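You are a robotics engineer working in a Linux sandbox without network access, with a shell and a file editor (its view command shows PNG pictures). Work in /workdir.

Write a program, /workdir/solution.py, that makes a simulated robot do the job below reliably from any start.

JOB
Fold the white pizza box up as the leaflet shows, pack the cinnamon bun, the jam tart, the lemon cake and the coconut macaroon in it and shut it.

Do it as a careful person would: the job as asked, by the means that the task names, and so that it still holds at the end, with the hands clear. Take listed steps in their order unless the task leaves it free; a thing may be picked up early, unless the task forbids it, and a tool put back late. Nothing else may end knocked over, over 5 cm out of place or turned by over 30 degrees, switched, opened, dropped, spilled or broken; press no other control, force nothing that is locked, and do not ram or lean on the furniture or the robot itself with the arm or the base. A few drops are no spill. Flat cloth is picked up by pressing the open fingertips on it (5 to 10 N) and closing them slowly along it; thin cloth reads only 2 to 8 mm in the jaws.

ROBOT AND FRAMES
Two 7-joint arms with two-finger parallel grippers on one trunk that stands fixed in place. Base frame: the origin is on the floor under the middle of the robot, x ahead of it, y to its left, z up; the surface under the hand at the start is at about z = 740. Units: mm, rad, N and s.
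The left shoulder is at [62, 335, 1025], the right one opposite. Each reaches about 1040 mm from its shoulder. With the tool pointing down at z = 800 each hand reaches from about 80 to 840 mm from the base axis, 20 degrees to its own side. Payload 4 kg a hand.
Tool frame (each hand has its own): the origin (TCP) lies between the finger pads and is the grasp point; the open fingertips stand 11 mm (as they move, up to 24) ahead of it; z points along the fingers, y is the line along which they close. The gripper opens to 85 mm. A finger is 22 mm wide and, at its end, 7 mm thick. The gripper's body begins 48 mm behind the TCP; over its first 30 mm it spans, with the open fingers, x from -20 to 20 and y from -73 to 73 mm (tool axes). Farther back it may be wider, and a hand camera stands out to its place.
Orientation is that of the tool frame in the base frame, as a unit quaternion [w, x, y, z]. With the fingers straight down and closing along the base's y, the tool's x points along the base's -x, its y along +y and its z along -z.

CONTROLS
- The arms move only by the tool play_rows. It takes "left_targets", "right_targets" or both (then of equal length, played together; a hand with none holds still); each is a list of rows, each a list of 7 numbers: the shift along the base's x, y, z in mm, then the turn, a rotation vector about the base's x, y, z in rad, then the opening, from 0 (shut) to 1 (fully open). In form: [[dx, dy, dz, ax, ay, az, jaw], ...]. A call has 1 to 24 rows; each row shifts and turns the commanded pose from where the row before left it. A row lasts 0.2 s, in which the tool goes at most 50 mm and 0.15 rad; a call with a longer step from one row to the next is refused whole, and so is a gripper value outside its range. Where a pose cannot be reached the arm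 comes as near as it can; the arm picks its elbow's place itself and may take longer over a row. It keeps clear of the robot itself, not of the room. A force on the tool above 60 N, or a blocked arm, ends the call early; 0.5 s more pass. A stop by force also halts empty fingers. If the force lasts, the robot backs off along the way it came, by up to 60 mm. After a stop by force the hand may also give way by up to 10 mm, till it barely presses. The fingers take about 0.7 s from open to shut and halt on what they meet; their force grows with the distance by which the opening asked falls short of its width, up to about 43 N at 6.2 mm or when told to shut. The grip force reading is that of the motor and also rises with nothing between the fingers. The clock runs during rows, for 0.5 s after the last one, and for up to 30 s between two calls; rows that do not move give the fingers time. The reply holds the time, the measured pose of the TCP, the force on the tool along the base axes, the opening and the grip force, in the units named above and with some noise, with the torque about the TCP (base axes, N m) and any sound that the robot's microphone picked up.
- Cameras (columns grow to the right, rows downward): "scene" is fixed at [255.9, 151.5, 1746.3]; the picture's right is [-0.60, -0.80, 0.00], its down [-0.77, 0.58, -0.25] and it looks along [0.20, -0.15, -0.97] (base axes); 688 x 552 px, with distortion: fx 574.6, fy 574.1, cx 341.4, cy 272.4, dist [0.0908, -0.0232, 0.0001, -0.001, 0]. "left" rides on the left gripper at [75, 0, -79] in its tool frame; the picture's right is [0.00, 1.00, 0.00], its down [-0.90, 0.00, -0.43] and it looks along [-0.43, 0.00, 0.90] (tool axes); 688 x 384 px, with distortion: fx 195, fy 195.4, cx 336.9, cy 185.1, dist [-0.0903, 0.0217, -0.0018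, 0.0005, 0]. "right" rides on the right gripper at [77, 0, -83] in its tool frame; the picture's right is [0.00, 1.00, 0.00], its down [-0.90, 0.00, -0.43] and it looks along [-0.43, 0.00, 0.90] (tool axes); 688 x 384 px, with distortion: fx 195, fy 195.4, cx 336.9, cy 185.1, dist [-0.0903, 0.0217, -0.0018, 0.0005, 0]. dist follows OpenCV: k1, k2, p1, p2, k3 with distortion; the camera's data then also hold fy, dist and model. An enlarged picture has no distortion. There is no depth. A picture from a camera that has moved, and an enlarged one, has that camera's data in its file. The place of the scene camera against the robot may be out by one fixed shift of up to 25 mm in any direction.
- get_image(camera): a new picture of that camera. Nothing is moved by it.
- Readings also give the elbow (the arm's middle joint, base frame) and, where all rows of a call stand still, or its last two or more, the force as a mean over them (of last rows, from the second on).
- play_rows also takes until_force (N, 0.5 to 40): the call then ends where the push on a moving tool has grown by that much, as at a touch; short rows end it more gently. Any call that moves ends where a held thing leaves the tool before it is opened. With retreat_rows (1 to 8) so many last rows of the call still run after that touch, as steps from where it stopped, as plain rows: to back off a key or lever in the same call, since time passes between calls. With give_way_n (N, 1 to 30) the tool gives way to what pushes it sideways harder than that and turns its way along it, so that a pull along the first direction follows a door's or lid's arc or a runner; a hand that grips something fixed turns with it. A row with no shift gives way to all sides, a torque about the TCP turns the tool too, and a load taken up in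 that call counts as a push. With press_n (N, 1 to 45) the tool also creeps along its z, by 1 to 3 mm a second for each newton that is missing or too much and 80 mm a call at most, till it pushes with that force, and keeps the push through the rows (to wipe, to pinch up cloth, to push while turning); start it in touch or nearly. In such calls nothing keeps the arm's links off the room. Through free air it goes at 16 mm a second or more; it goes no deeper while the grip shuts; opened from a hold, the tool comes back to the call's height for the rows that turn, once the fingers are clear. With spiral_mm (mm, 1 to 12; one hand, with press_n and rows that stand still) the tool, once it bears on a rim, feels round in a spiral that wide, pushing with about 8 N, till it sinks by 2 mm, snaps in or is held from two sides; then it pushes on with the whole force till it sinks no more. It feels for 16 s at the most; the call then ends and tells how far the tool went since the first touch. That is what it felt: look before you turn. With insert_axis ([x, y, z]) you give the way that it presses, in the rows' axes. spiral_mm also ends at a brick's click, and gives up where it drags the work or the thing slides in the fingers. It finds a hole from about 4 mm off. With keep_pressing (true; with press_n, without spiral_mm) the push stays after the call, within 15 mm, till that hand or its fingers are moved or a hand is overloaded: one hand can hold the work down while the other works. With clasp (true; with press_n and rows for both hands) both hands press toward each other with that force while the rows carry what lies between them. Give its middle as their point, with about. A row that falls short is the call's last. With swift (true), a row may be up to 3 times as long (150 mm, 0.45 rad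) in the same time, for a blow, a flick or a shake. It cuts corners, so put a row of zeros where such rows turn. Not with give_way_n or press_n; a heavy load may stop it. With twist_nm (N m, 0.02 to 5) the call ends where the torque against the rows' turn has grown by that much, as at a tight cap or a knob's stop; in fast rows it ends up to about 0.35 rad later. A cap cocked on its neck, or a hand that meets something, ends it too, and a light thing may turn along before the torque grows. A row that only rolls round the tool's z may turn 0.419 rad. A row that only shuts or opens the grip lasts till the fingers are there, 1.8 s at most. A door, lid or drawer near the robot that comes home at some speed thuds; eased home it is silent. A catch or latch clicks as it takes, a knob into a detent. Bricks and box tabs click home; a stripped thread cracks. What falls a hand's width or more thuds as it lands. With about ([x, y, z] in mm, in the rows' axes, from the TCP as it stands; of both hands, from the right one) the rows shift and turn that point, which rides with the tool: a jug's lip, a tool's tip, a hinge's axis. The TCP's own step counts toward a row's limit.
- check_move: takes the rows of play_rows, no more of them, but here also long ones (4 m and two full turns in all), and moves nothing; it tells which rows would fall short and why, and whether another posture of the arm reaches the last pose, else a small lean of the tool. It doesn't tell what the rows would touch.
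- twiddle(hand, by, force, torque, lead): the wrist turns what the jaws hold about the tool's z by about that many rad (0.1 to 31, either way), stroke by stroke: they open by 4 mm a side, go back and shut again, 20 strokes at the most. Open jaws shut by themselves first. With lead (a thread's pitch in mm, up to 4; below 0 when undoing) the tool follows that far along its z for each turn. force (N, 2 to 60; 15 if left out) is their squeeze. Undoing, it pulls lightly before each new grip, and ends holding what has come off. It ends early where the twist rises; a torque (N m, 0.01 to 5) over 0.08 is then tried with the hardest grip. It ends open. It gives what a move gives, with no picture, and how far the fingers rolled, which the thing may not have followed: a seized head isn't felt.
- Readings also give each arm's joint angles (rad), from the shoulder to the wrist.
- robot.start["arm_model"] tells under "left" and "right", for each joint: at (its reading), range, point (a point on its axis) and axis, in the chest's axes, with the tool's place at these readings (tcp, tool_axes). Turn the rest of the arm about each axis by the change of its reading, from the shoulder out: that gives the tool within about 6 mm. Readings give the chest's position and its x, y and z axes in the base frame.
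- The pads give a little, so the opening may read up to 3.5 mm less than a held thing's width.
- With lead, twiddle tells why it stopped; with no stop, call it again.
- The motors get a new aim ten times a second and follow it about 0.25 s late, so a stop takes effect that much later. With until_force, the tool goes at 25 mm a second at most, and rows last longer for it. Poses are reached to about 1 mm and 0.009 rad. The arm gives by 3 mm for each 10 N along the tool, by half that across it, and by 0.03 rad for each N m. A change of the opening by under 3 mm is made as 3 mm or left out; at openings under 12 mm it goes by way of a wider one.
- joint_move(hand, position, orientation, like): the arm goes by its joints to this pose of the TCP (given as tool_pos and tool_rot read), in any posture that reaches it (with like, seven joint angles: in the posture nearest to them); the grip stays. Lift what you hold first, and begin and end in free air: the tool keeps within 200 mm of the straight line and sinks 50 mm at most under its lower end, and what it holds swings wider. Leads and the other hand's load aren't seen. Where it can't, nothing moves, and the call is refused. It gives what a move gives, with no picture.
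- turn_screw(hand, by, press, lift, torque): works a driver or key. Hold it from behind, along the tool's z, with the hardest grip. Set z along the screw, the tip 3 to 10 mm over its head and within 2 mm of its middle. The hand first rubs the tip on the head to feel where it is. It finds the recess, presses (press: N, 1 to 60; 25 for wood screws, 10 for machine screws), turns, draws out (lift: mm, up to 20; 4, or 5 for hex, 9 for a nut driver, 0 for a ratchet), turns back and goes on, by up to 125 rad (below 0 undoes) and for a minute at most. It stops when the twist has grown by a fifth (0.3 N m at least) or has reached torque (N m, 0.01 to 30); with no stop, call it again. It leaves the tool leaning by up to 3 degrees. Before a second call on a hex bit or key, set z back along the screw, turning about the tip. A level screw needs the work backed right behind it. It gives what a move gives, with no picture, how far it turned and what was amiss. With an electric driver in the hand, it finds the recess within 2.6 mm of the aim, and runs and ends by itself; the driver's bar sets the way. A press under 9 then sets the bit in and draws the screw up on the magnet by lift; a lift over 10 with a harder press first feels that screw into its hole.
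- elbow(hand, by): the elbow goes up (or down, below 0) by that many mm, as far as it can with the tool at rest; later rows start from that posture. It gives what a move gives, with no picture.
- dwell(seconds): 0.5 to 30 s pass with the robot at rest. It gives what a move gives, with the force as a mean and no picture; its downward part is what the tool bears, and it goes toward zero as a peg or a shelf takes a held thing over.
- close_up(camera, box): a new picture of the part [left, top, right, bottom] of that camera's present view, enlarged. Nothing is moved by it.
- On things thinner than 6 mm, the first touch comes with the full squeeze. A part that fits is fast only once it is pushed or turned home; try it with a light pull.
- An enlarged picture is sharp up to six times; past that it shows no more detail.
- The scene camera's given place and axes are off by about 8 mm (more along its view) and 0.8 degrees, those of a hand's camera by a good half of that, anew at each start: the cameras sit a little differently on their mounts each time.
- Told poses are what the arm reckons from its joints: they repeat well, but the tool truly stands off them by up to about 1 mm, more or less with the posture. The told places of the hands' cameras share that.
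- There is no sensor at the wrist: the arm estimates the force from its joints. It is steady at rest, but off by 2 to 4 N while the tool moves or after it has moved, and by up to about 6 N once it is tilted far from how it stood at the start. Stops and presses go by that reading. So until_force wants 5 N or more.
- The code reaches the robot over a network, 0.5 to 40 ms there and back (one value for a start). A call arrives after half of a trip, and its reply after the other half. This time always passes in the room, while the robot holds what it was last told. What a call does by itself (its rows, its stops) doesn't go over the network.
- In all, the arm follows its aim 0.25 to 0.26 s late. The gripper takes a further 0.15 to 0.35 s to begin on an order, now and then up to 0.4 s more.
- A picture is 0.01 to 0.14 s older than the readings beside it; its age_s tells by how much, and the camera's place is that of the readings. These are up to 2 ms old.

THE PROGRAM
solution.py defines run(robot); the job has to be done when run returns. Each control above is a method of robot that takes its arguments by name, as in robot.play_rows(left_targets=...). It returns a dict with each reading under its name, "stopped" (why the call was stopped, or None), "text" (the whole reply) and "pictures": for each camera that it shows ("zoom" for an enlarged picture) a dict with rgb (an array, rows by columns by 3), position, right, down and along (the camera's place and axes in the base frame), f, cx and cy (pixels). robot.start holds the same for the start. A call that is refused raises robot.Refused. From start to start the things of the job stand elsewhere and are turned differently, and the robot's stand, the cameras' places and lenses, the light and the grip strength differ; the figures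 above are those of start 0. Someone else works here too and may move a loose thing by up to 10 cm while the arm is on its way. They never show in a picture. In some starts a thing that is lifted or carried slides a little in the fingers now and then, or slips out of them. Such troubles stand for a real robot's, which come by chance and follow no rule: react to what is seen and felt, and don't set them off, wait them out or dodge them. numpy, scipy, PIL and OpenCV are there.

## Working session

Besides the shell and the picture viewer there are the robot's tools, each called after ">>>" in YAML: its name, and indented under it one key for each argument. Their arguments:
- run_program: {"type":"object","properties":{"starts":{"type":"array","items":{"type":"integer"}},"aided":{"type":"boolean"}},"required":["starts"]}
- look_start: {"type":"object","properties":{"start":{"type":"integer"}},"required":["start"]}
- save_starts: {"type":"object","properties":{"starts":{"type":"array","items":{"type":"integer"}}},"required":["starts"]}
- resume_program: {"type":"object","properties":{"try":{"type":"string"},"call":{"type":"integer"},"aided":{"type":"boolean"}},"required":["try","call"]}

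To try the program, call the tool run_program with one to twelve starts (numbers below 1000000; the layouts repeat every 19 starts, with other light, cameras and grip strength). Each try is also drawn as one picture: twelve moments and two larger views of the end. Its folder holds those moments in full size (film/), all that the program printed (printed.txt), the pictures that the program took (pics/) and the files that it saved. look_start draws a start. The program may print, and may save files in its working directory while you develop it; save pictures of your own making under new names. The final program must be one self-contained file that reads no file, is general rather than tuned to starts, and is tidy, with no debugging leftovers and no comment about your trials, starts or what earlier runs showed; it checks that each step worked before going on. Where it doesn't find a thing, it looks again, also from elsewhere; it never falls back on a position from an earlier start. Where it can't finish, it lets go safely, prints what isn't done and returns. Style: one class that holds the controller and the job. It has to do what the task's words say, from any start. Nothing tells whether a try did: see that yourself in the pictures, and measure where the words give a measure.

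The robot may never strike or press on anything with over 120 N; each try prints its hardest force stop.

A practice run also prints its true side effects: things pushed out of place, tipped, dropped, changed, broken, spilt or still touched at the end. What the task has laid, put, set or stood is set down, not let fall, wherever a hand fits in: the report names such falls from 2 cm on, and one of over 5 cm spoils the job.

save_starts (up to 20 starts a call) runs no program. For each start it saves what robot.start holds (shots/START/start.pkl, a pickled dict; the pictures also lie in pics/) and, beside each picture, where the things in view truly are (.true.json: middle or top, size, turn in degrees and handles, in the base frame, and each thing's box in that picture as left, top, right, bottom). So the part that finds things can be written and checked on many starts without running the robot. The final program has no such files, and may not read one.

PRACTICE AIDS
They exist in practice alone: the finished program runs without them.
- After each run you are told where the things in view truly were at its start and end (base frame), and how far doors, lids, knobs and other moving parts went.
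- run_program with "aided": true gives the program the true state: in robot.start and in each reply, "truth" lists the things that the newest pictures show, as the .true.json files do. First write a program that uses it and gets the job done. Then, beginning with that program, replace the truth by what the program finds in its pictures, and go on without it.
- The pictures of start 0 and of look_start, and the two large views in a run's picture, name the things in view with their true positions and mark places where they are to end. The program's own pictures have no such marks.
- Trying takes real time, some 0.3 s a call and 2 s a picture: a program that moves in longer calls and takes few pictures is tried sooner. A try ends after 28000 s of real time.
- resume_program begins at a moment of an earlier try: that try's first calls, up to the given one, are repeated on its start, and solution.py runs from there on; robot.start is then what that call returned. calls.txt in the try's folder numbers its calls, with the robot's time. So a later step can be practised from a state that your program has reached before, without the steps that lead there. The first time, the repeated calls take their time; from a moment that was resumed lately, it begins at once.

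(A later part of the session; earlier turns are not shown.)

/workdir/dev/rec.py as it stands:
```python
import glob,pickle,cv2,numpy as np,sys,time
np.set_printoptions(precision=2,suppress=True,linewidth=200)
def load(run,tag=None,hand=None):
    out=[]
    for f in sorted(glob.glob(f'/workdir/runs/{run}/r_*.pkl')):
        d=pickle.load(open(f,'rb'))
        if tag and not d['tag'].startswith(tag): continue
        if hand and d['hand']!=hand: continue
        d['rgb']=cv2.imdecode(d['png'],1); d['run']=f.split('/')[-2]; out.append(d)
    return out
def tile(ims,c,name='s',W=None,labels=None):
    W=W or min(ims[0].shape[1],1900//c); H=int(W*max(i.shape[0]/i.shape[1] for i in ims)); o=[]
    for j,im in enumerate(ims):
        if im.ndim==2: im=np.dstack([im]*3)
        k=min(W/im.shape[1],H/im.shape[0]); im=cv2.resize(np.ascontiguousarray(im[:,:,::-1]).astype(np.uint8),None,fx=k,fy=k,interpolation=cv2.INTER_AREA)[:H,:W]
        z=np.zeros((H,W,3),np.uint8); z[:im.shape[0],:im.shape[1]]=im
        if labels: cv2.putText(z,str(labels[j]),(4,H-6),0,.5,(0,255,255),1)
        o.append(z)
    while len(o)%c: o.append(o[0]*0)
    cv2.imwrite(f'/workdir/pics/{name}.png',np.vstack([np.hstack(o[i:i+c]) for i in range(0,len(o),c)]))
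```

>>> run_program:
  starts: [2003,2004,2010,2013,2014,1998,2011,1999,2000,2001]

```text
start 2003: the program ran to its end; ended at 910 s after 514 calls; force stops 0; side effects: none; picture: runs/083_start2003/film.png
truly, at the start (base frame, mm): white pizza box middle [619.0, -272.0, 741.0], turned 158.0 degrees; cinnamon bun middle [530.0, 25.0, 759.0], turned 48.0 degrees; white pizza box inside top [619.0, -274.0, 743.0], turned 158.0 degrees; jam tart middle [587.0, 88.0, 759.0], turned 128.0 degrees; lemon cake middle [468.0, 82.0, 760.0], turned -152.0 degrees; coconut macaroon middle [524.0, 144.0, 761.0], turned -72.0 degrees; white pizza box back wall middle [580.0, -371.0, 741.0], turned to -0.0 degrees (shut 90.0, open 0.0); white pizza box right back ear middle [487.0, -333.0, 741.0], turned to 0.0 degrees (shut 90.0, open 0.0); white pizza box right side middle [525.0, -235.0, 741.0], turned to -0.0 degrees (shut 90.0, open 0.0); white pizza box lid middle [543.0, -465.0, 741.0], turned to 0.0 degrees (shut 90.0, open 0.0); white pizza box left back ear middle [674.0, -408.0, 741.0], turned to 0.0 degrees (shut 90.0, open 0.0); white pizza box right lid wing middle [457.0, -434.0, 741.0], turned to 0.0 degrees (shut 90.0, open 0.0); white pizza box left side middle [713.0, -310.0, 741.0], turned to -0.0 degrees (shut 90.0, open 0.0); white pizza box front wall middle [659.0, -174.0, 741.0], turned to -0.0 degrees (shut 90.0, open 0.0); white pizza box right front ear middle [565.0, -135.0, 741.0], turned to -0.0 degrees (shut 90.0, open 0.0); white pizza box left lid wing middle [626.0, -501.0, 741.0], turned to 0.0 degrees (shut 90.0, open 0.0)
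truly, at the end (base frame, mm): white pizza box middle [507.0, -133.0, 741.0], turned -171.0 degrees; cinnamon bun middle [540.0, -158.0, 753.0], turned 47.0 degrees; white pizza box inside top [507.0, -135.0, 743.0], turned -171.0 degrees; jam tart middle [476.0, -111.0, 753.0], turned 128.0 degrees; lemon cake middle [484.0, -167.0, 754.0], turned -153.0 degrees; coconut macaroon middle [529.0, -104.0, 755.0], turned -73.0 degrees; white pizza box right back ear middle [471.0, -218.0, 766.0], turned to 90.1 degrees (shut 90.0, open 0.0); white pizza box back wall middle [520.0, -214.0, 766.0], turned to 87.5 degrees (shut 90.0, open 0.0); white pizza box left back ear middle [568.0, -202.0, 766.0], turned to 90.8 degrees (shut 90.0, open 0.0); white pizza box right lid wing middle [438.0, -148.0, 772.0], turned to 95.0 degrees (shut 90.0, open 0.0); white pizza box right side middle [432.0, -145.0, 766.0], turned to 90.2 degrees (shut 90.0, open 0.0); white pizza box lid middle [508.0, -140.0, 790.0], turned to 92.5 degrees (shut 90.0, open 0.0)
truly, parts that move: white pizza box back wall turns from 90 (shut) to 0 (open) degrees: -0 at the start, -0.2 to 90.5 on the way, 87.5 at the end; white pizza box right back ear turns from 90 (shut) to 0 (open) degrees: 0 at the start, -77.4 to 159.8 on the way, 90.1 at the end; white pizza box right side turns from 90 (shut) to 0 (open) degrees: -0 at the start, -0 to 160.5 on the way, 90.2 at the end; white pizza box lid turns from 90 (shut) to 0 (open) degrees: 0 at the start, -1.4 to 92.5 on the way, 92.5 at the end; white pizza box left back ear turns from 90 (shut) to 0 (open) degrees: 0 at the start, -72.8 to 164.4 on the way, 90.8 at the end; white pizza box right lid wing turns from 90 (shut) to 0 (open) degrees: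 0 at the start, 0 to 162.4 on the way, 95 at the end; white pizza box left side turns from 90 (shut) to 0 (open) degrees: -0 at the start, -0 to 159.1 on the way, 90.2 at the end; white pizza box front wall turns from 90 (shut) to 0 (open) degrees: -0 at the start, -0 to 90.8 on the way, 89.4 at the end
The box is folded, packed and shut.

start 2004: the program ran to its end; ended at 914 s after 531 calls; force stops 0; side effects: none; picture: runs/083_start2004/film.png
truly, at the start (base frame, mm): white pizza box middle [399.0, -257.0, 741.0], turned 161.0 degrees; cinnamon bun middle [447.0, 43.0, 759.0], turned 69.0 degrees; white pizza box inside top [399.0, -259.0, 743.0], turned 161.0 degrees; jam tart middle [477.0, 122.0, 759.0], turned 149.0 degrees; lemon cake middle [368.0, 74.0, 760.0], turned -131.0 degrees; coconut macaroon middle [399.0, 152.0, 761.0], turned -51.0 degrees; white pizza box left side middle [495.0, -290.0, 741.0], turned to -0.0 degrees (shut 90.0, open 0.0); small cake board middle [423.0, 98.0, 744.0], turned -111.0 degrees; white pizza box left front ear middle [530.0, -189.0, 741.0], turned to -0.0 degrees (shut 90.0, open 0.0); white pizza box left back ear middle [460.0, -390.0, 741.0], turned to 0.0 degrees (shut 90.0, open 0.0); white pizza box front wall middle [434.0, -157.0, 741.0], turned to -0.0 degrees (shut 90.0, open 0.0); white pizza box back wall middle [364.0, -357.0, 741.0], turned to -0.0 degrees (shut 90.0, open 0.0); white pizza box wall top middle [443.0, -130.0, 741.0], turned to -0.0 degrees (shut 90.0, open 0.0); white pizza box right side middle [304.0, -224.0, 741.0], turned to -0.0 degrees (shut 90.0, open 0.0); white pizza box inner wall middle [452.0, -104.0, 741.0], turned to 0.0 degrees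 (shut 90.0, open 0.0); pizza box leaflet middle [739.0, -200.0, 873.0], turned -97.0 degrees
truly, at the end (base frame, mm): white pizza box middle [465.0, -217.0, 741.0], turned -177.0 degrees; cinnamon bun middle [494.0, -246.0, 753.0], turned 62.0 degrees; white pizza box inside top [465.0, -219.0, 743.0], turned -177.0 degrees; jam tart middle [437.0, -193.0, 753.0], turned 150.0 degrees; lemon cake middle [438.0, -247.0, 754.0], turned -131.0 degrees; coconut macaroon middle [490.0, -189.0, 755.0], turned -52.0 degrees; white pizza box right back ear middle [420.0, -297.0, 766.0], turned to 90.7 degrees (shut 90.0, open 0.0); white pizza box back wall middle [469.0, -300.0, 766.0], turned to 87.5 degrees (shut 90.0, open 0.0); white pizza box left back ear middle [518.0, -293.0, 766.0], turned to 90.0 degrees (shut 90.0, open 0.0); white pizza box lid middle [466.0, -224.0, 791.0], turned to 91.8 degrees (shut 90.0, open 0.0); white pizza box right lid wing middle [394.0, -224.0, 773.0], turned to 92.7 degrees (shut 90.0, open 0.0); white pizza box right side middle [389.0, -221.0, 766.0], turned to 90.1 degrees (shut 90.0, open 0.0); white pizza box left lid wing middle [535.0, -218.0, 773.0], turned to 98.7 degrees (shut 90.0, open 0.0); white pizza box left side middle [542.0, -214.0, 766.0], turned to 90.0 degrees (shut 90.0, open 0.0); white pizza box wall top middle [462.0, -139.0, 791.0], turned to 87.3 degrees (shut 90.0, open 0.0); white pizza box lid flap middle [462.0, -147.0, 772.0], turned to 87.7 degrees (shut 90.0, open 0.0)
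truly, parts that move: white pizza box left side turns from 90 (shut) to 0 (open) degrees: -0 at the start, -0 to 159.6 on the way, 90 at the end; white pizza box left front ear turns from 90 (shut) to 0 (open) degrees: -0 at the start, -74.5 to 155.2 on the way, 89.6 at the end; white pizza box left back ear turns from 90 (shut) to 0 (open) degrees: 0 at the start, -74.5 to 157 on the way, 90 at the end; white pizza box front wall turns from 90 (shut) to 0 (open) degrees: -0 at the start, -0 to 91.6 on the way, 89.4 at the end; white pizza box back wall turns from 90 (shut) to 0 (open) degrees: -0 at the start, -0.3 to 90.5 on the way, 87.5 at the end; white pizza box wall top turns from 90 (shut) to 0 (open) degrees: -0 at the start, -0 to 98.1 on the way, 87.3 at the end; white pizza box right side turns from 90 (shut) to 0 (open) degrees: -0 at the start, -0 to 160.5 on the way, 90.1 at the end; white pizza box inner wall turns from 90 (shut) to 0 (open) degrees: 0 at the start, -1.7 to 109.1 on the way, 91.9 at the end
The box is folded, packed and shut.

start 2010: the program ran to its end; ended at 927 s after 527 calls; force stops 0; side effects: none; picture: runs/083_start2010/film.png
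truly, at the start (base frame, mm): white pizza box middle [619.0, -294.0, 742.0], turned -160.0 degrees; cinnamon bun middle [533.0, -10.0, 759.0], turned 90.0 degrees; white pizza box inside top [619.0, -295.0, 743.0], turned -160.0 degrees; jam tart middle [533.0, 74.0, 759.0], turned 170.0 degrees; lemon cake middle [449.0, -11.0, 760.0], turned -110.0 degrees; coconut macaroon middle [449.0, 73.0, 761.0], turned -30.0 degrees; white pizza box right side middle [524.0, -328.0, 742.0], turned to 0.0 degrees (shut 90.0, open 0.0); white pizza box right front ear middle [487.0, -227.0, 742.0], turned to -0.0 degrees (shut 90.0, open 0.0); white pizza box right back ear middle [560.0, -427.0, 742.0], turned to 0.0 degrees (shut 90.0, open 0.0); white pizza box front wall middle [583.0, -194.0, 742.0], turned to -0.0 degrees (shut 90.0, open 0.0); white pizza box back wall middle [655.0, -393.0, 742.0], turned to 0.2 degrees (shut 90.0, open 0.0); white pizza box wall top middle [573.0, -167.0, 742.0], turned to 0.0 degrees (shut 90.0, open 0.0); white pizza box inner wall middle [564.0, -141.0, 742.0], turned to 0.0 degrees (shut 90.0, open 0.0); white pizza box left side middle [714.0, -259.0, 742.0], turned to 0.0 degrees (shut 90.0, open 0.0); white pizza box right lid wing middle [605.0, -522.0, 743.0], turned to -0.0 degrees (shut 90.0, open 0.0); white pizza box left front ear middle [677.0, -158.0, 742.0], turned to -0.0 degrees (shut 90.0, open 0.0)
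truly, at the end (base frame, mm): white pizza box middle [476.0, -178.0, 741.0], turned -174.0 degrees; cinnamon bun middle [506.0, -206.0, 753.0], turned 92.0 degrees; white pizza box inside top [476.0, -179.0, 743.0], turned -174.0 degrees; jam tart middle [445.0, -155.0, 753.0], turned 170.0 degrees; lemon cake middle [451.0, -212.0, 754.0], turned -111.0 degrees; coconut macaroon middle [499.0, -149.0, 755.0], turned -29.0 degrees; white pizza box right back ear middle [435.0, -259.0, 766.0], turned to 92.5 degrees (shut 90.0, open 0.0); white pizza box back wall middle [484.0, -260.0, 766.0], turned to 87.8 degrees (shut 90.0, open 0.0); white pizza box left back ear middle [532.0, -249.0, 766.0], turned to 92.6 degrees (shut 90.0, open 0.0); white pizza box lid middle [476.0, -184.0, 789.0], turned to 93.0 degrees (shut 90.0, open 0.0); white pizza box right lid wing middle [406.0, -189.0, 770.0], turned to 94.3 degrees (shut 90.0, open 0.0); white pizza box right side middle [400.0, -186.0, 766.0], turned to 90.2 degrees (shut 90.0, open 0.0); white pizza box left lid wing middle [546.0, -174.0, 771.0], turned to 96.3 degrees (shut 90.0, open 0.0); white pizza box left side middle [552.0, -170.0, 766.0], turned to 90.2 degrees (shut 90.0, open 0.0)
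truly, parts that move: white pizza box right side turns from 90 (shut) to 0 (open) degrees: 0 at the start, 0 to 160.6 on the way, 90.2 at the end; white pizza box right front ear turns from 90 (shut) to 0 (open) degrees: -0 at the start, -77.7 to 151 on the way, 89.6 at the end; white pizza box right back ear turns from 90 (shut) to 0 (open) degrees: 0 at the start, -77.6 to 161.3 on the way, 92.5 at the end; white pizza box front wall turns from 90 (shut) to 0 (open) degrees: -0 at the start, -0 to 91 on the way, 89.4 at the end; white pizza box back wall turns from 90 (shut) to 0 (open) degrees: 0.2 at the start, -0.7 to 90.7 on the way, 87.8 at the end; white pizza box wall top turns from 90 (shut) to 0 (open) degrees: 0 at the start, -0.3 to 97.9 on the way, 83.5 at the end; white pizza box inner wall turns from 90 (shut) to 0 (open) degrees: 0 at the start, -2.9 to 109.5 on the way, 95.6 at the end; white pizza box left side turns from 90 (shut) to 0 (open) degrees: 0 at the start, 0 to 159.5 on the way, 90.2 at the end
The box is folded, packed and shut.

start 2013: the program ran to its end; ended at 994 s after 532 calls; force stops 0; side effects: none; picture: runs/083_start2013/film.png
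truly, at the start (base frame, mm): white pizza box middle [382.0, -202.0, 741.0], turned 11.0 degrees; cinnamon bun middle [509.0, 250.0, 759.0], turned 133.0 degrees; white pizza box inside top [382.0, -201.0, 743.0], turned 11.0 degrees; jam tart middle [452.0, 312.0, 759.0], turned -147.0 degrees; lemon cake middle [448.0, 193.0, 760.0], turned -67.0 degrees; coconut macaroon middle [390.0, 254.0, 761.0], turned 13.0 degrees; small cake board middle [450.0, 252.0, 744.0], turned -47.0 degrees; white pizza box right back ear middle [461.0, -79.0, 741.0], turned to 0.0 degrees (shut 90.0, open 0.0); white pizza box right side middle [481.0, -183.0, 741.0], turned to -0.0 degrees (shut 90.0, open 0.0); white pizza box back wall middle [362.0, -98.0, 741.0], turned to -0.0 degrees (shut 90.0, open 0.0); white pizza box right lid wing middle [431.0, 22.0, 741.0], turned to 0.0 degrees (shut 90.0, open 0.0); white pizza box lid middle [342.0, 1.0, 741.0], turned to 0.0 degrees (shut 90.0, open 0.0); white pizza box left back ear middle [263.0, -118.0, 741.0], turned to 0.0 degrees (shut 90.0, open 0.0); white pizza box right front ear middle [502.0, -288.0, 741.0], turned to -0.0 degrees (shut 90.0, open 0.0); white pizza box left side middle [283.0, -222.0, 741.0], turned to -0.0 degrees (shut 90.0, open 0.0); white pizza box front wall middle [403.0, -307.0, 741.0], turned to -0.0 degrees (shut 90.0, open 0.0)
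truly, at the end (base frame, mm): white pizza box middle [412.0, -219.0, 741.0], turned -2.0 degrees; cinnamon bun middle [442.0, -190.0, 753.0], turned 136.0 degrees; white pizza box inside top [412.0, -217.0, 743.0], turned -2.0 degrees; jam tart middle [383.0, -245.0, 753.0], turned -148.0 degrees; lemon cake middle [384.0, -188.0, 754.0], turned -65.0 degrees; coconut macaroon middle [440.0, -247.0, 755.0], turned 13.0 degrees; white pizza box wall top middle [410.0, -297.0, 791.0], turned to 89.3 degrees (shut 90.0, open 0.0); white pizza box lid flap middle [410.0, -289.0, 776.0], turned to 88.7 degrees (shut 90.0, open 0.0); white pizza box front wall middle [409.0, -301.0, 766.0], turned to 89.4 degrees (shut 90.0, open 0.0); white pizza box inner wall middle [410.0, -293.0, 766.0], turned to 89.9 degrees (shut 90.0, open 0.0); white pizza box lid middle [412.0, -211.0, 793.0], turned to 90.6 degrees (shut 90.0, open 0.0); small cake board middle [450.0, 252.0, 744.0], turned -47.0 degrees; white pizza box left lid wing middle [342.0, -213.0, 775.0], turned to 94.1 degrees (shut 90.0, open 0.0); white pizza box right lid wing middle [483.0, -218.0, 775.0], turned to 94.6 degrees (shut 90.0, open 0.0); white pizza box left side middle [336.0, -216.0, 766.0], turned to 90.7 degrees (shut 90.0, open 0.0); white pizza box right side middle [488.0, -221.0, 766.0], turned to 90.8 degrees (shut 90.0, open 0.0)
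truly, parts that move: white pizza box right back ear turns from 90 (shut) to 0 (open) degrees: 0 at the start, -72.7 to 157.9 on the way, 89.5 at the end; white pizza box right side turns from 90 (shut) to 0 (open) degrees: -0 at the start, -0 to 159.1 on the way, 90.8 at the end; white pizza box back wall turns from 90 (shut) to 0 (open) degrees: -0 at the start, -0.8 to 90.5 on the way, 87.3 at the end; white pizza box right lid wing turns from 90 (shut) to 0 (open) degrees: 0 at the start, 0 to 162.8 on the way, 94.6 at the end; white pizza box lid turns from 90 (shut) to 0 (open) degrees: 0 at the start, -1.6 to 90.6 on the way, 90.6 at the end; white pizza box left back ear turns from 90 (shut) to 0 (open) degrees: 0 at the start, -73.4 to 169.8 on the way, 89.5 at the end; white pizza box right front ear turns from 90 (shut) to 0 (open) degrees: -0 at the start, -72.8 to 154.2 on the way, 89.6 at the end; white pizza box left side turns from 90 (shut) to 0 (open) degrees: -0 at the start, -0 to 159.3 on the way, 90.7 at the end
The box is folded, packed and shut.

start 2014: the program ran to its end; ended at 888 s after 508 calls; force stops 0; side effects: none; picture: runs/083_start2014/film.png
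truly, at the start (base frame, mm): white pizza box middle [530.0, -80.0, 741.0], turned 164.0 degrees; cinnamon bun middle [423.0, 157.0, 759.0], turned 9.0 degrees; white pizza box inside top [529.0, -82.0, 743.0], turned 164.0 degrees; jam tart middle [506.0, 170.0, 759.0], turned 89.0 degrees; lemon cake middle [410.0, 240.0, 760.0], turned 169.0 degrees; coconut macaroon middle [492.0, 253.0, 761.0], turned -111.0 degrees; white pizza box right side middle [432.0, -53.0, 741.0], turned to -0.0 degrees (shut 90.0, open 0.0); white pizza box right back ear middle [404.0, -155.0, 741.0], turned to 0.0 degrees (shut 90.0, open 0.0); white pizza box back wall middle [501.0, -183.0, 741.0], turned to -0.0 degrees (shut 90.0, open 0.0); white pizza box right front ear middle [462.0, 50.0, 741.0], turned to -0.0 degrees (shut 90.0, open 0.0); white pizza box front wall middle [558.0, 22.0, 741.0], turned to -0.0 degrees (shut 90.0, open 0.0); small cake board middle [458.0, 205.0, 744.0], turned -171.0 degrees; white pizza box left side middle [627.0, -108.0, 741.0], turned to -0.0 degrees (shut 90.0, open 0.0); white pizza box wall top middle [566.0, 49.0, 741.0], turned to -0.0 degrees (shut 90.0, open 0.0); white pizza box right lid wing middle [385.0, -258.0, 741.0], turned to 0.0 degrees (shut 90.0, open 0.0); white pizza box left back ear middle [598.0, -210.0, 741.0], turned to 0.0 degrees (shut 90.0, open 0.0)
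truly, at the end (base frame, mm): white pizza box middle [509.0, -74.0, 741.0], turned -180.0 degrees; cinnamon bun middle [536.0, -104.0, 753.0], turned 9.0 degrees; white pizza box inside top [509.0, -76.0, 743.0], turned -180.0 degrees; jam tart middle [480.0, -49.0, 753.0], turned 90.0 degrees; lemon cake middle [481.0, -106.0, 754.0], turned 170.0 degrees; coconut macaroon middle [537.0, -48.0, 755.0], turned -111.0 degrees; small cake board middle [458.0, 205.0, 744.0], turned -171.0 degrees; white pizza box right back ear middle [460.0, -152.0, 766.0], turned to 92.1 degrees (shut 90.0, open 0.0); white pizza box back wall middle [509.0, -157.0, 766.0], turned to 87.8 degrees (shut 90.0, open 0.0); white pizza box left back ear middle [558.0, -151.0, 766.0], turned to 91.9 degrees (shut 90.0, open 0.0)
truly, parts that move: white pizza box right side turns from 90 (shut) to 0 (open) degrees: -0 at the start, -0 to 160.3 on the way, 90.7 at the end; white pizza box right back ear turns from 90 (shut) to 0 (open) degrees: 0 at the start, -76.7 to 161.4 on the way, 92.1 at the end; white pizza box back wall turns from 90 (shut) to 0 (open) degrees: -0 at the start, -0.1 to 90.6 on the way, 87.8 at the end; white pizza box right front ear turns from 90 (shut) to 0 (open) degrees: -0 at the start, -76.7 to 148.9 on the way, 89.6 at the end; white pizza box front wall turns from 90 (shut) to 0 (open) degrees: -0 at the start, -0 to 91.1 on the way, 89.4 at the end; white pizza box left side turns from 90 (shut) to 0 (open) degrees: -0 at the start, -0 to 159.3 on the way, 90.2 at the end; white pizza box wall top turns from 90 (shut) to 0 (open) degrees: -0 at the start, -1.4 to 98.5 on the way, 86.2 at the end; white pizza box right lid wing turns from 90 (shut) to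 0 (open) degrees: 0 at the start, 0 to 164.8 on the way, 96.3 at the end
The box is folded, packed and shut.

start 1998: the program ran to its end; ended at 944 s after 538 calls; force stops 0; side effects: none; picture: runs/083_start1998/film.png
truly, at the start (base frame, mm): white pizza box middle [499.0, -278.0, 741.0], turned 177.0 degrees; cinnamon bun middle [423.0, 219.0, 759.0], turned -113.0 degrees; white pizza box inside top [499.0, -279.0, 743.0], turned 177.0 degrees; jam tart middle [391.0, 142.0, 759.0], turned -33.0 degrees; lemon cake middle [501.0, 186.0, 760.0], turned 47.0 degrees; coconut macaroon middle [468.0, 109.0, 761.0], turned 127.0 degrees; pizza box leaflet middle [730.0, -207.0, 873.0], turned -94.0 degrees; white pizza box front wall middle [505.0, -172.0, 742.0], turned to 0.0 degrees (shut 90.0, open 0.0); white pizza box left side middle [600.0, -283.0, 741.0], turned to -0.0 degrees (shut 90.0, open 0.0); white pizza box wall top middle [506.0, -144.0, 742.0], turned to -0.0 degrees (shut 90.0, open 0.0); white pizza box left front ear middle [606.0, -176.0, 741.0], turned to -0.0 degrees (shut 90.0, open 0.0); white pizza box inner wall middle [508.0, -116.0, 742.0], turned to -0.0 degrees (shut 90.0, open 0.0); white pizza box right side middle [398.0, -272.0, 741.0], turned to 0.0 degrees (shut 90.0, open 0.0); white pizza box right front ear middle [404.0, -165.0, 742.0], turned to 0.0 degrees (shut 90.0, open 0.0); white pizza box back wall middle [493.0, -384.0, 742.0], turned to 0.3 degrees (shut 90.0, open 0.0); white pizza box left back ear middle [594.0, -389.0, 741.0], turned to -0.0 degrees (shut 90.0, open 0.0)
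truly, at the end (base frame, mm): white pizza box middle [384.0, -257.0, 741.0], turned -167.0 degrees; cinnamon bun middle [419.0, -280.0, 753.0], turned -112.0 degrees; white pizza box inside top [385.0, -258.0, 743.0], turned -167.0 degrees; jam tart middle [351.0, -238.0, 753.0], turned -34.0 degrees; lemon cake middle [365.0, -295.0, 754.0], turned 44.0 degrees; coconut macaroon middle [407.0, -224.0, 755.0], turned 128.0 degrees; white pizza box back wall middle [403.0, -337.0, 766.0], turned to 87.4 degrees (shut 90.0, open 0.0); white pizza box right back ear middle [354.0, -344.0, 766.0], turned to 90.0 degrees (shut 90.0, open 0.0); white pizza box left back ear middle [449.0, -322.0, 766.0], turned to 89.9 degrees (shut 90.0, open 0.0); white pizza box lid middle [386.0, -264.0, 792.0], turned to 91.7 degrees (shut 90.0, open 0.0); white pizza box right lid wing middle [316.0, -276.0, 773.0], turned to 94.3 degrees (shut 90.0, open 0.0); white pizza box right side middle [310.0, -274.0, 766.0], turned to 90.4 degrees (shut 90.0, open 0.0); white pizza box left lid wing middle [453.0, -245.0, 773.0], turned to 96.4 degrees (shut 90.0, open 0.0); white pizza box left side middle [459.0, -240.0, 766.0], turned to 90.3 degrees (shut 90.0, open 0.0); white pizza box wall top middle [367.0, -180.0, 791.0], turned to 86.5 degrees (shut 90.0, open 0.0); white pizza box lid flap middle [369.0, -188.0, 773.0], turned to 87.8 degrees (shut 90.0, open 0.0)
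truly, parts that move: white pizza box front wall turns from 90 (shut) to 0 (open) degrees: 0 at the start, 0 to 91.1 on the way, 89.4 at the end; white pizza box left side turns from 90 (shut) to 0 (open) degrees: -0 at the start, -0 to 159.3 on the way, 90.3 at the end; white pizza box wall top turns from 90 (shut) to 0 (open) degrees: -0 at the start, -1.1 to 98.5 on the way, 86.5 at the end; white pizza box left front ear turns from 90 (shut) to 0 (open) degrees: -0 at the start, -73.3 to 147.8 on the way, 89.6 at the end; white pizza box inner wall turns from 90 (shut) to 0 (open) degrees: -0 at the start, -2.2 to 108.5 on the way, 92.7 at the end; white pizza box right side turns from 90 (shut) to 0 (open) degrees: 0 at the start, 0 to 160.6 on the way, 90.4 at the end; white pizza box right front ear turns from 90 (shut) to 0 (open) degrees: 0 at the start, -77.7 to 151.2 on the way, 89.6 at the end; white pizza box back wall turns from 90 (shut) to 0 (open) degrees: 0.3 at the start, -0.1 to 90.5 on the way, 87.4 at the end
The box is folded, packed and shut.

start 2011: the program ran to its end; ended at 905 s after 512 calls; force stops 0; side effects: none; picture: runs/083_start2011/film.png
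truly, at the start (base frame, mm): white pizza box middle [328.0, -187.0, 741.0], turned -154.0 degrees; cinnamon bun middle [423.0, 121.0, 759.0], turned 115.0 degrees; white pizza box inside top [328.0, -188.0, 743.0], turned -154.0 degrees; jam tart middle [387.0, 197.0, 759.0], turned -165.0 degrees; lemon cake middle [347.0, 85.0, 760.0], turned -85.0 degrees; coconut macaroon middle [311.0, 161.0, 761.0], turned -5.0 degrees; white pizza box left lid wing middle [501.0, -337.0, 741.0], turned to 0.0 degrees (shut 90.0, open 0.0); white pizza box lid middle [418.0, -373.0, 741.0], turned to 0.0 degrees (shut 90.0, open 0.0); white pizza box left back ear middle [465.0, -238.0, 741.0], turned to 0.0 degrees (shut 90.0, open 0.0); white pizza box lid flap middle [460.0, -460.0, 741.0], turned to 0.0 degrees (shut 90.0, open 0.0); white pizza box back wall middle [374.0, -282.0, 741.0], turned to -0.0 degrees (shut 90.0, open 0.0); white pizza box right lid wing middle [337.0, -416.0, 741.0], turned to 0.0 degrees (shut 90.0, open 0.0); white pizza box left side middle [419.0, -143.0, 741.0], turned to -0.0 degrees (shut 90.0, open 0.0); white pizza box right back ear middle [283.0, -326.0, 741.0], turned to 0.0 degrees (shut 90.0, open 0.0); small cake board middle [367.0, 141.0, 744.0], turned -65.0 degrees; small red t-shirt middle [673.0, -551.0, 772.0], its own corners (two of the hem, then the upper outer ends) [[594.0, -555.0, 741.0], [666.0, -547.0, 741.0], [722.0, -649.0, 741.0], [618.0, -474.0, 741.0]], the middle of its top edge [757.0, -573.0, 745.0], 20% lying open
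truly, at the end (base frame, mm): white pizza box middle [403.0, -179.0, 741.0], turned -166.0 degrees; cinnamon bun middle [437.0, -200.0, 753.0], turned 115.0 degrees; white pizza box inside top [403.0, -180.0, 743.0], turned -166.0 degrees; jam tart middle [370.0, -161.0, 753.0], turned -166.0 degrees; lemon cake middle [385.0, -216.0, 754.0], turned -84.0 degrees; coconut macaroon middle [424.0, -147.0, 755.0], turned -6.0 degrees; white pizza box right back ear middle [375.0, -267.0, 766.0], turned to 89.9 degrees (shut 90.0, open 0.0); white pizza box back wall middle [424.0, -259.0, 766.0], turned to 87.4 degrees (shut 90.0, open 0.0); white pizza box left back ear middle [470.0, -242.0, 766.0], turned to 89.9 degrees (shut 90.0, open 0.0); white pizza box lid middle [405.0, -186.0, 792.0], turned to 91.5 degrees (shut 90.0, open 0.0); small red t-shirt middle [673.0, -551.0, 772.0], its own corners (two of the hem, then the upper outer ends) [[594.0, -555.0, 741.0], [666.0, -547.0, 741.0], [722.0, -649.0, 741.0], [618.0, -474.0, 741.0]], the middle of its top edge [757.0, -573.0, 745.0], 20% lying open; white pizza box right lid wing middle [336.0, -200.0, 773.0], turned to 94.5 degrees (shut 90.0, open 0.0); white pizza box right side middle [329.0, -198.0, 766.0], turned to 89.8 degrees (shut 90.0, open 0.0); white pizza box left lid wing middle [472.0, -165.0, 773.0], turned to 96.1 degrees (shut 90.0, open 0.0); white pizza box left side middle [477.0, -160.0, 766.0], turned to 90.0 degrees (shut 90.0, open 0.0); small cake board middle [367.0, 141.0, 744.0], turned -65.0 degrees
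truly, parts that move: white pizza box left lid wing turns from 90 (shut) to 0 (open) degrees: 0 at the start, 0 to 164.4 on the way, 96.1 at the end; white pizza box lid turns from 90 (shut) to 0 (open) degrees: 0 at the start, -1.5 to 91.5 on the way, 91.5 at the end; white pizza box left back ear turns from 90 (shut) to 0 (open) degrees: 0 at the start, -74.7 to 160.8 on the way, 89.9 at the end; white pizza box lid flap turns from 90 (shut) to 0 (open) degrees: 0 at the start, -1.8 to 109.9 on the way, 88 at the end; white pizza box back wall turns from 90 (shut) to 0 (open) degrees: -0 at the start, -0.1 to 90.5 on the way, 87.4 at the end; white pizza box right lid wing turns from 90 (shut) to 0 (open) degrees: 0 at the start, 0 to 161.7 on the way, 94.5 at the end; white pizza box left side turns from 90 (shut) to 0 (open) degrees: -0 at the start, -0 to 159.7 on the way, 90 at the end; white pizza box right back ear turns from 90 (shut) to 0 (open) degrees: 0 at the start, -77 to 158.2 on the way, 89.9 at the end
The box is folded, packed and shut.

start 1999: the program ran to its end; ended at 908 s after 517 calls; force stops 0; side effects: none; picture: runs/083_start1999/film.png
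truly, at the start (base frame, mm): white pizza box middle [498.0, -174.0, 741.0], turned -167.0 degrees; cinnamon bun middle [626.0, 137.0, 759.0], turned 125.0 degrees; white pizza box inside top [499.0, -176.0, 743.0], turned -167.0 degrees; jam tart middle [577.0, 206.0, 759.0], turned -155.0 degrees; lemon cake middle [557.0, 88.0, 760.0], turned -75.0 degrees; coconut macaroon middle [508.0, 157.0, 761.0], turned 5.0 degrees; small cake board middle [567.0, 147.0, 744.0], turned -55.0 degrees; white pizza box right side middle [400.0, -196.0, 741.0], turned to -0.0 degrees (shut 90.0, open 0.0); white pizza box front wall middle [475.0, -70.0, 741.0], turned to -0.0 degrees (shut 90.0, open 0.0); white pizza box right front ear middle [376.0, -92.0, 741.0], turned to -0.0 degrees (shut 90.0, open 0.0); white pizza box wall top middle [469.0, -43.0, 741.0], turned to -0.0 degrees (shut 90.0, open 0.0); white pizza box inner wall middle [463.0, -16.0, 741.0], turned to 0.0 degrees (shut 90.0, open 0.0); white pizza box left side middle [597.0, -152.0, 741.0], turned to -0.0 degrees (shut 90.0, open 0.0); white pizza box right back ear middle [423.0, -300.0, 741.0], turned to 0.0 degrees (shut 90.0, open 0.0); white pizza box back wall middle [522.0, -278.0, 741.0], turned to -0.0 degrees (shut 90.0, open 0.0); white pizza box left front ear middle [573.0, -47.0, 741.0], turned to -0.0 degrees (shut 90.0, open 0.0)
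truly, at the end (base frame, mm): white pizza box middle [505.0, -71.0, 741.0], turned -179.0 degrees; cinnamon bun middle [534.0, -101.0, 753.0], turned 125.0 degrees; white pizza box inside top [505.0, -73.0, 743.0], turned -179.0 degrees; jam tart middle [476.0, -46.0, 753.0], turned -154.0 degrees; lemon cake middle [476.0, -100.0, 754.0], turned -75.0 degrees; coconut macaroon middle [533.0, -45.0, 755.0], turned 4.0 degrees; white pizza box right back ear middle [457.0, -149.0, 766.0], turned to 91.7 degrees (shut 90.0, open 0.0); white pizza box back wall middle [506.0, -154.0, 766.0], turned to 87.6 degrees (shut 90.0, open 0.0)
truly, parts that move: white pizza box right side turns from 90 (shut) to 0 (open) degrees: -0 at the start, -0 to 160.3 on the way, 90.3 at the end; white pizza box front wall turns from 90 (shut) to 0 (open) degrees: -0 at the start, -0 to 91.1 on the way, 89.5 at the end; white pizza box right front ear turns from 90 (shut) to 0 (open) degrees: -0 at the start, -76.8 to 144.8 on the way, 89.6 at the end; white pizza box wall top turns from 90 (shut) to 0 (open) degrees: -0 at the start, -3.3 to 98.6 on the way, 83.4 at the end; white pizza box inner wall turns from 90 (shut) to 0 (open) degrees: 0 at the start, 0 to 109.4 on the way, 95.7 at the end; white pizza box left side turns from 90 (shut) to 0 (open) degrees: -0 at the start, -0 to 160 on the way, 91.1 at the end; white pizza box right back ear turns from 90 (shut) to 0 (open) degrees: 0 at the start, -76.7 to 163.9 on the way, 91.7 at the end; white pizza box back wall turns from 90 (shut) to 0 (open) degrees: -0 at the start, -0.5 to 90.6 on the way, 87.6 at the end
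The box is folded, packed and shut.

start 2000: the program ran to its end; ended at 894 s after 511 calls; force stops 0; side effects: none; picture: runs/083_start2000/film.png
truly, at the start (base frame, mm): white pizza box middle [417.0, -92.0, 741.0], turned 160.0 degrees; cinnamon bun middle [390.0, 277.0, 759.0], turned 28.0 degrees; white pizza box inside top [417.0, -93.0, 743.0], turned 160.0 degrees; jam tart middle [464.0, 316.0, 759.0], turned 108.0 degrees; lemon cake middle [351.0, 351.0, 760.0], turned -172.0 degrees; coconut macaroon middle [425.0, 390.0, 761.0], turned -92.0 degrees; white pizza box right front ear middle [360.0, 44.0, 741.0], turned to -0.0 degrees (shut 90.0, open 0.0); white pizza box right side middle [323.0, -57.0, 741.0], turned to -0.0 degrees (shut 90.0, open 0.0); white pizza box front wall middle [454.0, 8.0, 741.0], turned to -0.0 degrees (shut 90.0, open 0.0); white pizza box wall top middle [464.0, 34.0, 741.0], turned to -0.0 degrees (shut 90.0, open 0.0); white pizza box inner wall middle [473.0, 60.0, 741.0], turned to 0.0 degrees (shut 90.0, open 0.0); white pizza box left front ear middle [549.0, -26.0, 741.0], turned to -0.0 degrees (shut 90.0, open 0.0); white pizza box right back ear middle [286.0, -156.0, 741.0], turned to 0.0 degrees (shut 90.0, open 0.0); white pizza box left side middle [512.0, -127.0, 741.0], turned to -0.0 degrees (shut 90.0, open 0.0); white pizza box back wall middle [381.0, -191.0, 741.0], turned to -0.0 degrees (shut 90.0, open 0.0); small cake board middle [408.0, 333.0, 744.0], turned -152.0 degrees
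truly, at the end (base frame, mm): white pizza box middle [423.0, 110.0, 741.0], turned 178.0 degrees; cinnamon bun middle [450.0, 81.0, 753.0], turned 28.0 degrees; white pizza box inside top [422.0, 109.0, 743.0], turned 178.0 degrees; jam tart middle [395.0, 137.0, 753.0], turned 109.0 degrees; lemon cake middle [393.0, 82.0, 754.0], turned -173.0 degrees; coconut macaroon middle [451.0, 137.0, 755.0], turned -92.0 degrees; small cake board middle [408.0, 333.0, 744.0], turned -152.0 degrees; small red t-shirt middle [673.0, -450.0, 772.0], its own corners (two of the hem, then the upper outer ends) [[594.0, -455.0, 741.0], [666.0, -447.0, 741.0], [722.0, -549.0, 741.0], [618.0, -374.0, 741.0]], the middle of its top edge [757.0, -473.0, 745.0], 20% lying open; white pizza box wall top middle [425.0, 189.0, 791.0], turned to 86.7 degrees (shut 90.0, open 0.0); white pizza box front wall middle [425.0, 192.0, 766.0], turned to 89.4 degrees (shut 90.0, open 0.0); white pizza box lid flap middle [425.0, 181.0, 773.0], turned to 87.8 degrees (shut 90.0, open 0.0); white pizza box inner wall middle [425.0, 185.0, 767.0], turned to 92.5 degrees (shut 90.0, open 0.0); white pizza box left front ear middle [472.0, 187.0, 766.0], turned to 89.6 degrees (shut 90.0, open 0.0); white pizza box lid middle [422.0, 103.0, 791.0], turned to 91.7 degrees (shut 90.0, open 0.0)
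truly, parts that move: white pizza box right front ear turns from 90 (shut) to 0 (open) degrees: -0 at the start, -75.4 to 151.4 on the way, 89.6 at the end; white pizza box right side turns from 90 (shut) to 0 (open) degrees: -0 at the start, -0 to 159.9 on the way, 90.5 at the end; white pizza box front wall turns from 90 (shut) to 0 (open) degrees: -0 at the start, -0 to 90.8 on the way, 89.4 at the end; white pizza box wall top turns from 90 (shut) to 0 (open) degrees: -0 at the start, -1.6 to 98.4 on the way, 86.7 at the end; white pizza box inner wall turns from 90 (shut) to 0 (open) degrees: 0 at the start, -1 to 108.9 on the way, 92.5 at the end; white pizza box left front ear turns from 90 (shut) to 0 (open) degrees: -0 at the start, -73.9 to 151.1 on the way, 89.6 at the end; white pizza box right back ear turns from 90 (shut) to 0 (open) degrees: 0 at the start, -75.4 to 158.7 on the way, 90.6 at the end; white pizza box left side turns from 90 (shut) to 0 (open) degrees: -0 at the start, -0 to 159.5 on the way, 90.5 at the end
The box is folded, packed and shut.

start 2001: the program ran to its end; ended at 946 s after 536 calls; force stops 0; side effects: none; picture: runs/083_start2001/film.png
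truly, at the start (base frame, mm): white pizza box middle [588.0, -57.0, 741.0], turned 166.0 degrees; cinnamon bun middle [502.0, 245.0, 759.0], turned 13.0 degrees; white pizza box inside top [587.0, -59.0, 743.0], turned 166.0 degrees; jam tart middle [584.0, 264.0, 759.0], turned 93.0 degrees; lemon cake middle [483.0, 327.0, 760.0], turned 173.0 degrees; coconut macaroon middle [565.0, 346.0, 761.0], turned -107.0 degrees; small cake board middle [533.0, 295.0, 744.0], turned -167.0 degrees; white pizza box right side middle [489.0, -33.0, 741.0], turned to -0.0 degrees (shut 90.0, open 0.0); white pizza box right back ear middle [465.0, -136.0, 741.0], turned to 0.0 degrees (shut 90.0, open 0.0); white pizza box right front ear middle [515.0, 71.0, 741.0], turned to -0.0 degrees (shut 90.0, open 0.0); white pizza box right lid wing middle [450.0, -240.0, 741.0], turned to 0.0 degrees (shut 90.0, open 0.0); white pizza box back wall middle [563.0, -161.0, 741.0], turned to -0.0 degrees (shut 90.0, open 0.0); white pizza box front wall middle [613.0, 46.0, 741.0], turned to -0.0 degrees (shut 90.0, open 0.0); white pizza box wall top middle [619.0, 73.0, 741.0], turned to -0.0 degrees (shut 90.0, open 0.0); white pizza box inner wall middle [626.0, 100.0, 741.0], turned to 0.0 degrees (shut 90.0, open 0.0); white pizza box lid middle [539.0, -259.0, 741.0], turned to 0.0 degrees (shut 90.0, open 0.0)
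truly, at the end (base frame, mm): white pizza box middle [511.0, -37.0, 741.0], turned -180.0 degrees; cinnamon bun middle [540.0, -66.0, 753.0], turned 13.0 degrees; white pizza box inside top [511.0, -39.0, 743.0], turned -180.0 degrees; jam tart middle [483.0, -11.0, 753.0], turned 93.0 degrees; lemon cake middle [482.0, -67.0, 754.0], turned 173.0 degrees; coconut macaroon middle [537.0, -10.0, 755.0], turned -107.0 degrees; small cake board middle [533.0, 295.0, 744.0], turned -167.0 degrees
truly, parts that move: white pizza box right side turns from 90 (shut) to 0 (open) degrees: -0 at the start, -0 to 159.7 on the way, 90 at the end; white pizza box right back ear turns from 90 (shut) to 0 (open) degrees: 0 at the start, -74.7 to 171.2 on the way, 93.1 at the end; white pizza box right front ear turns from 90 (shut) to 0 (open) degrees: -0 at the start, -74.7 to 146.6 on the way, 89.6 at the end; white pizza box right lid wing turns from 90 (shut) to 0 (open) degrees: 0 at the start, 0 to 160.6 on the way, 93.9 at the end; white pizza box back wall turns from 90 (shut) to 0 (open) degrees: -0 at the start, -0.3 to 90.7 on the way, 87.7 at the end; white pizza box front wall turns from 90 (shut) to 0 (open) degrees: -0 at the start, -0 to 91.4 on the way, 89.5 at the end; white pizza box wall top turns from 90 (shut) to 0 (open) degrees: -0 at the start, -0.9 to 98 on the way, 82.2 at the end; white pizza box inner wall turns from 90 (shut) to 0 (open) degrees: 0 at the start, -0.1 to 102.2 on the way, 96.8 at the end
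The box is folded, packed and shut.
```

```bash
cd /workdir && cmp solution.py dev/final.py && cmp solution.py runs/083_start2003/solution.py && cp solution.py dev/final_083.py && cat > dev/ends.py <<'E'
import sys,glob,cv2
sys.path.insert(0,'/workdir/dev')
from rec import tile
ims=[];lb=[]
for d in sorted(glob.glob(f'/workdir/runs/{sys.argv[1]}_*')):
    f=sorted(glob.glob(d+'/pics/*.png'))
    im=cv2.imread(f[-1])[20:280,90:600] if f else cv2.imread(d+'/film.png')[600:,640:]
    ims.append(im[:,:,::-1]); lb.append(d[-4:])
tile(ims,4,'ends',W=400,labels=lb)
E
python3 dev/ends.py 083
```

```text
(no output)
```

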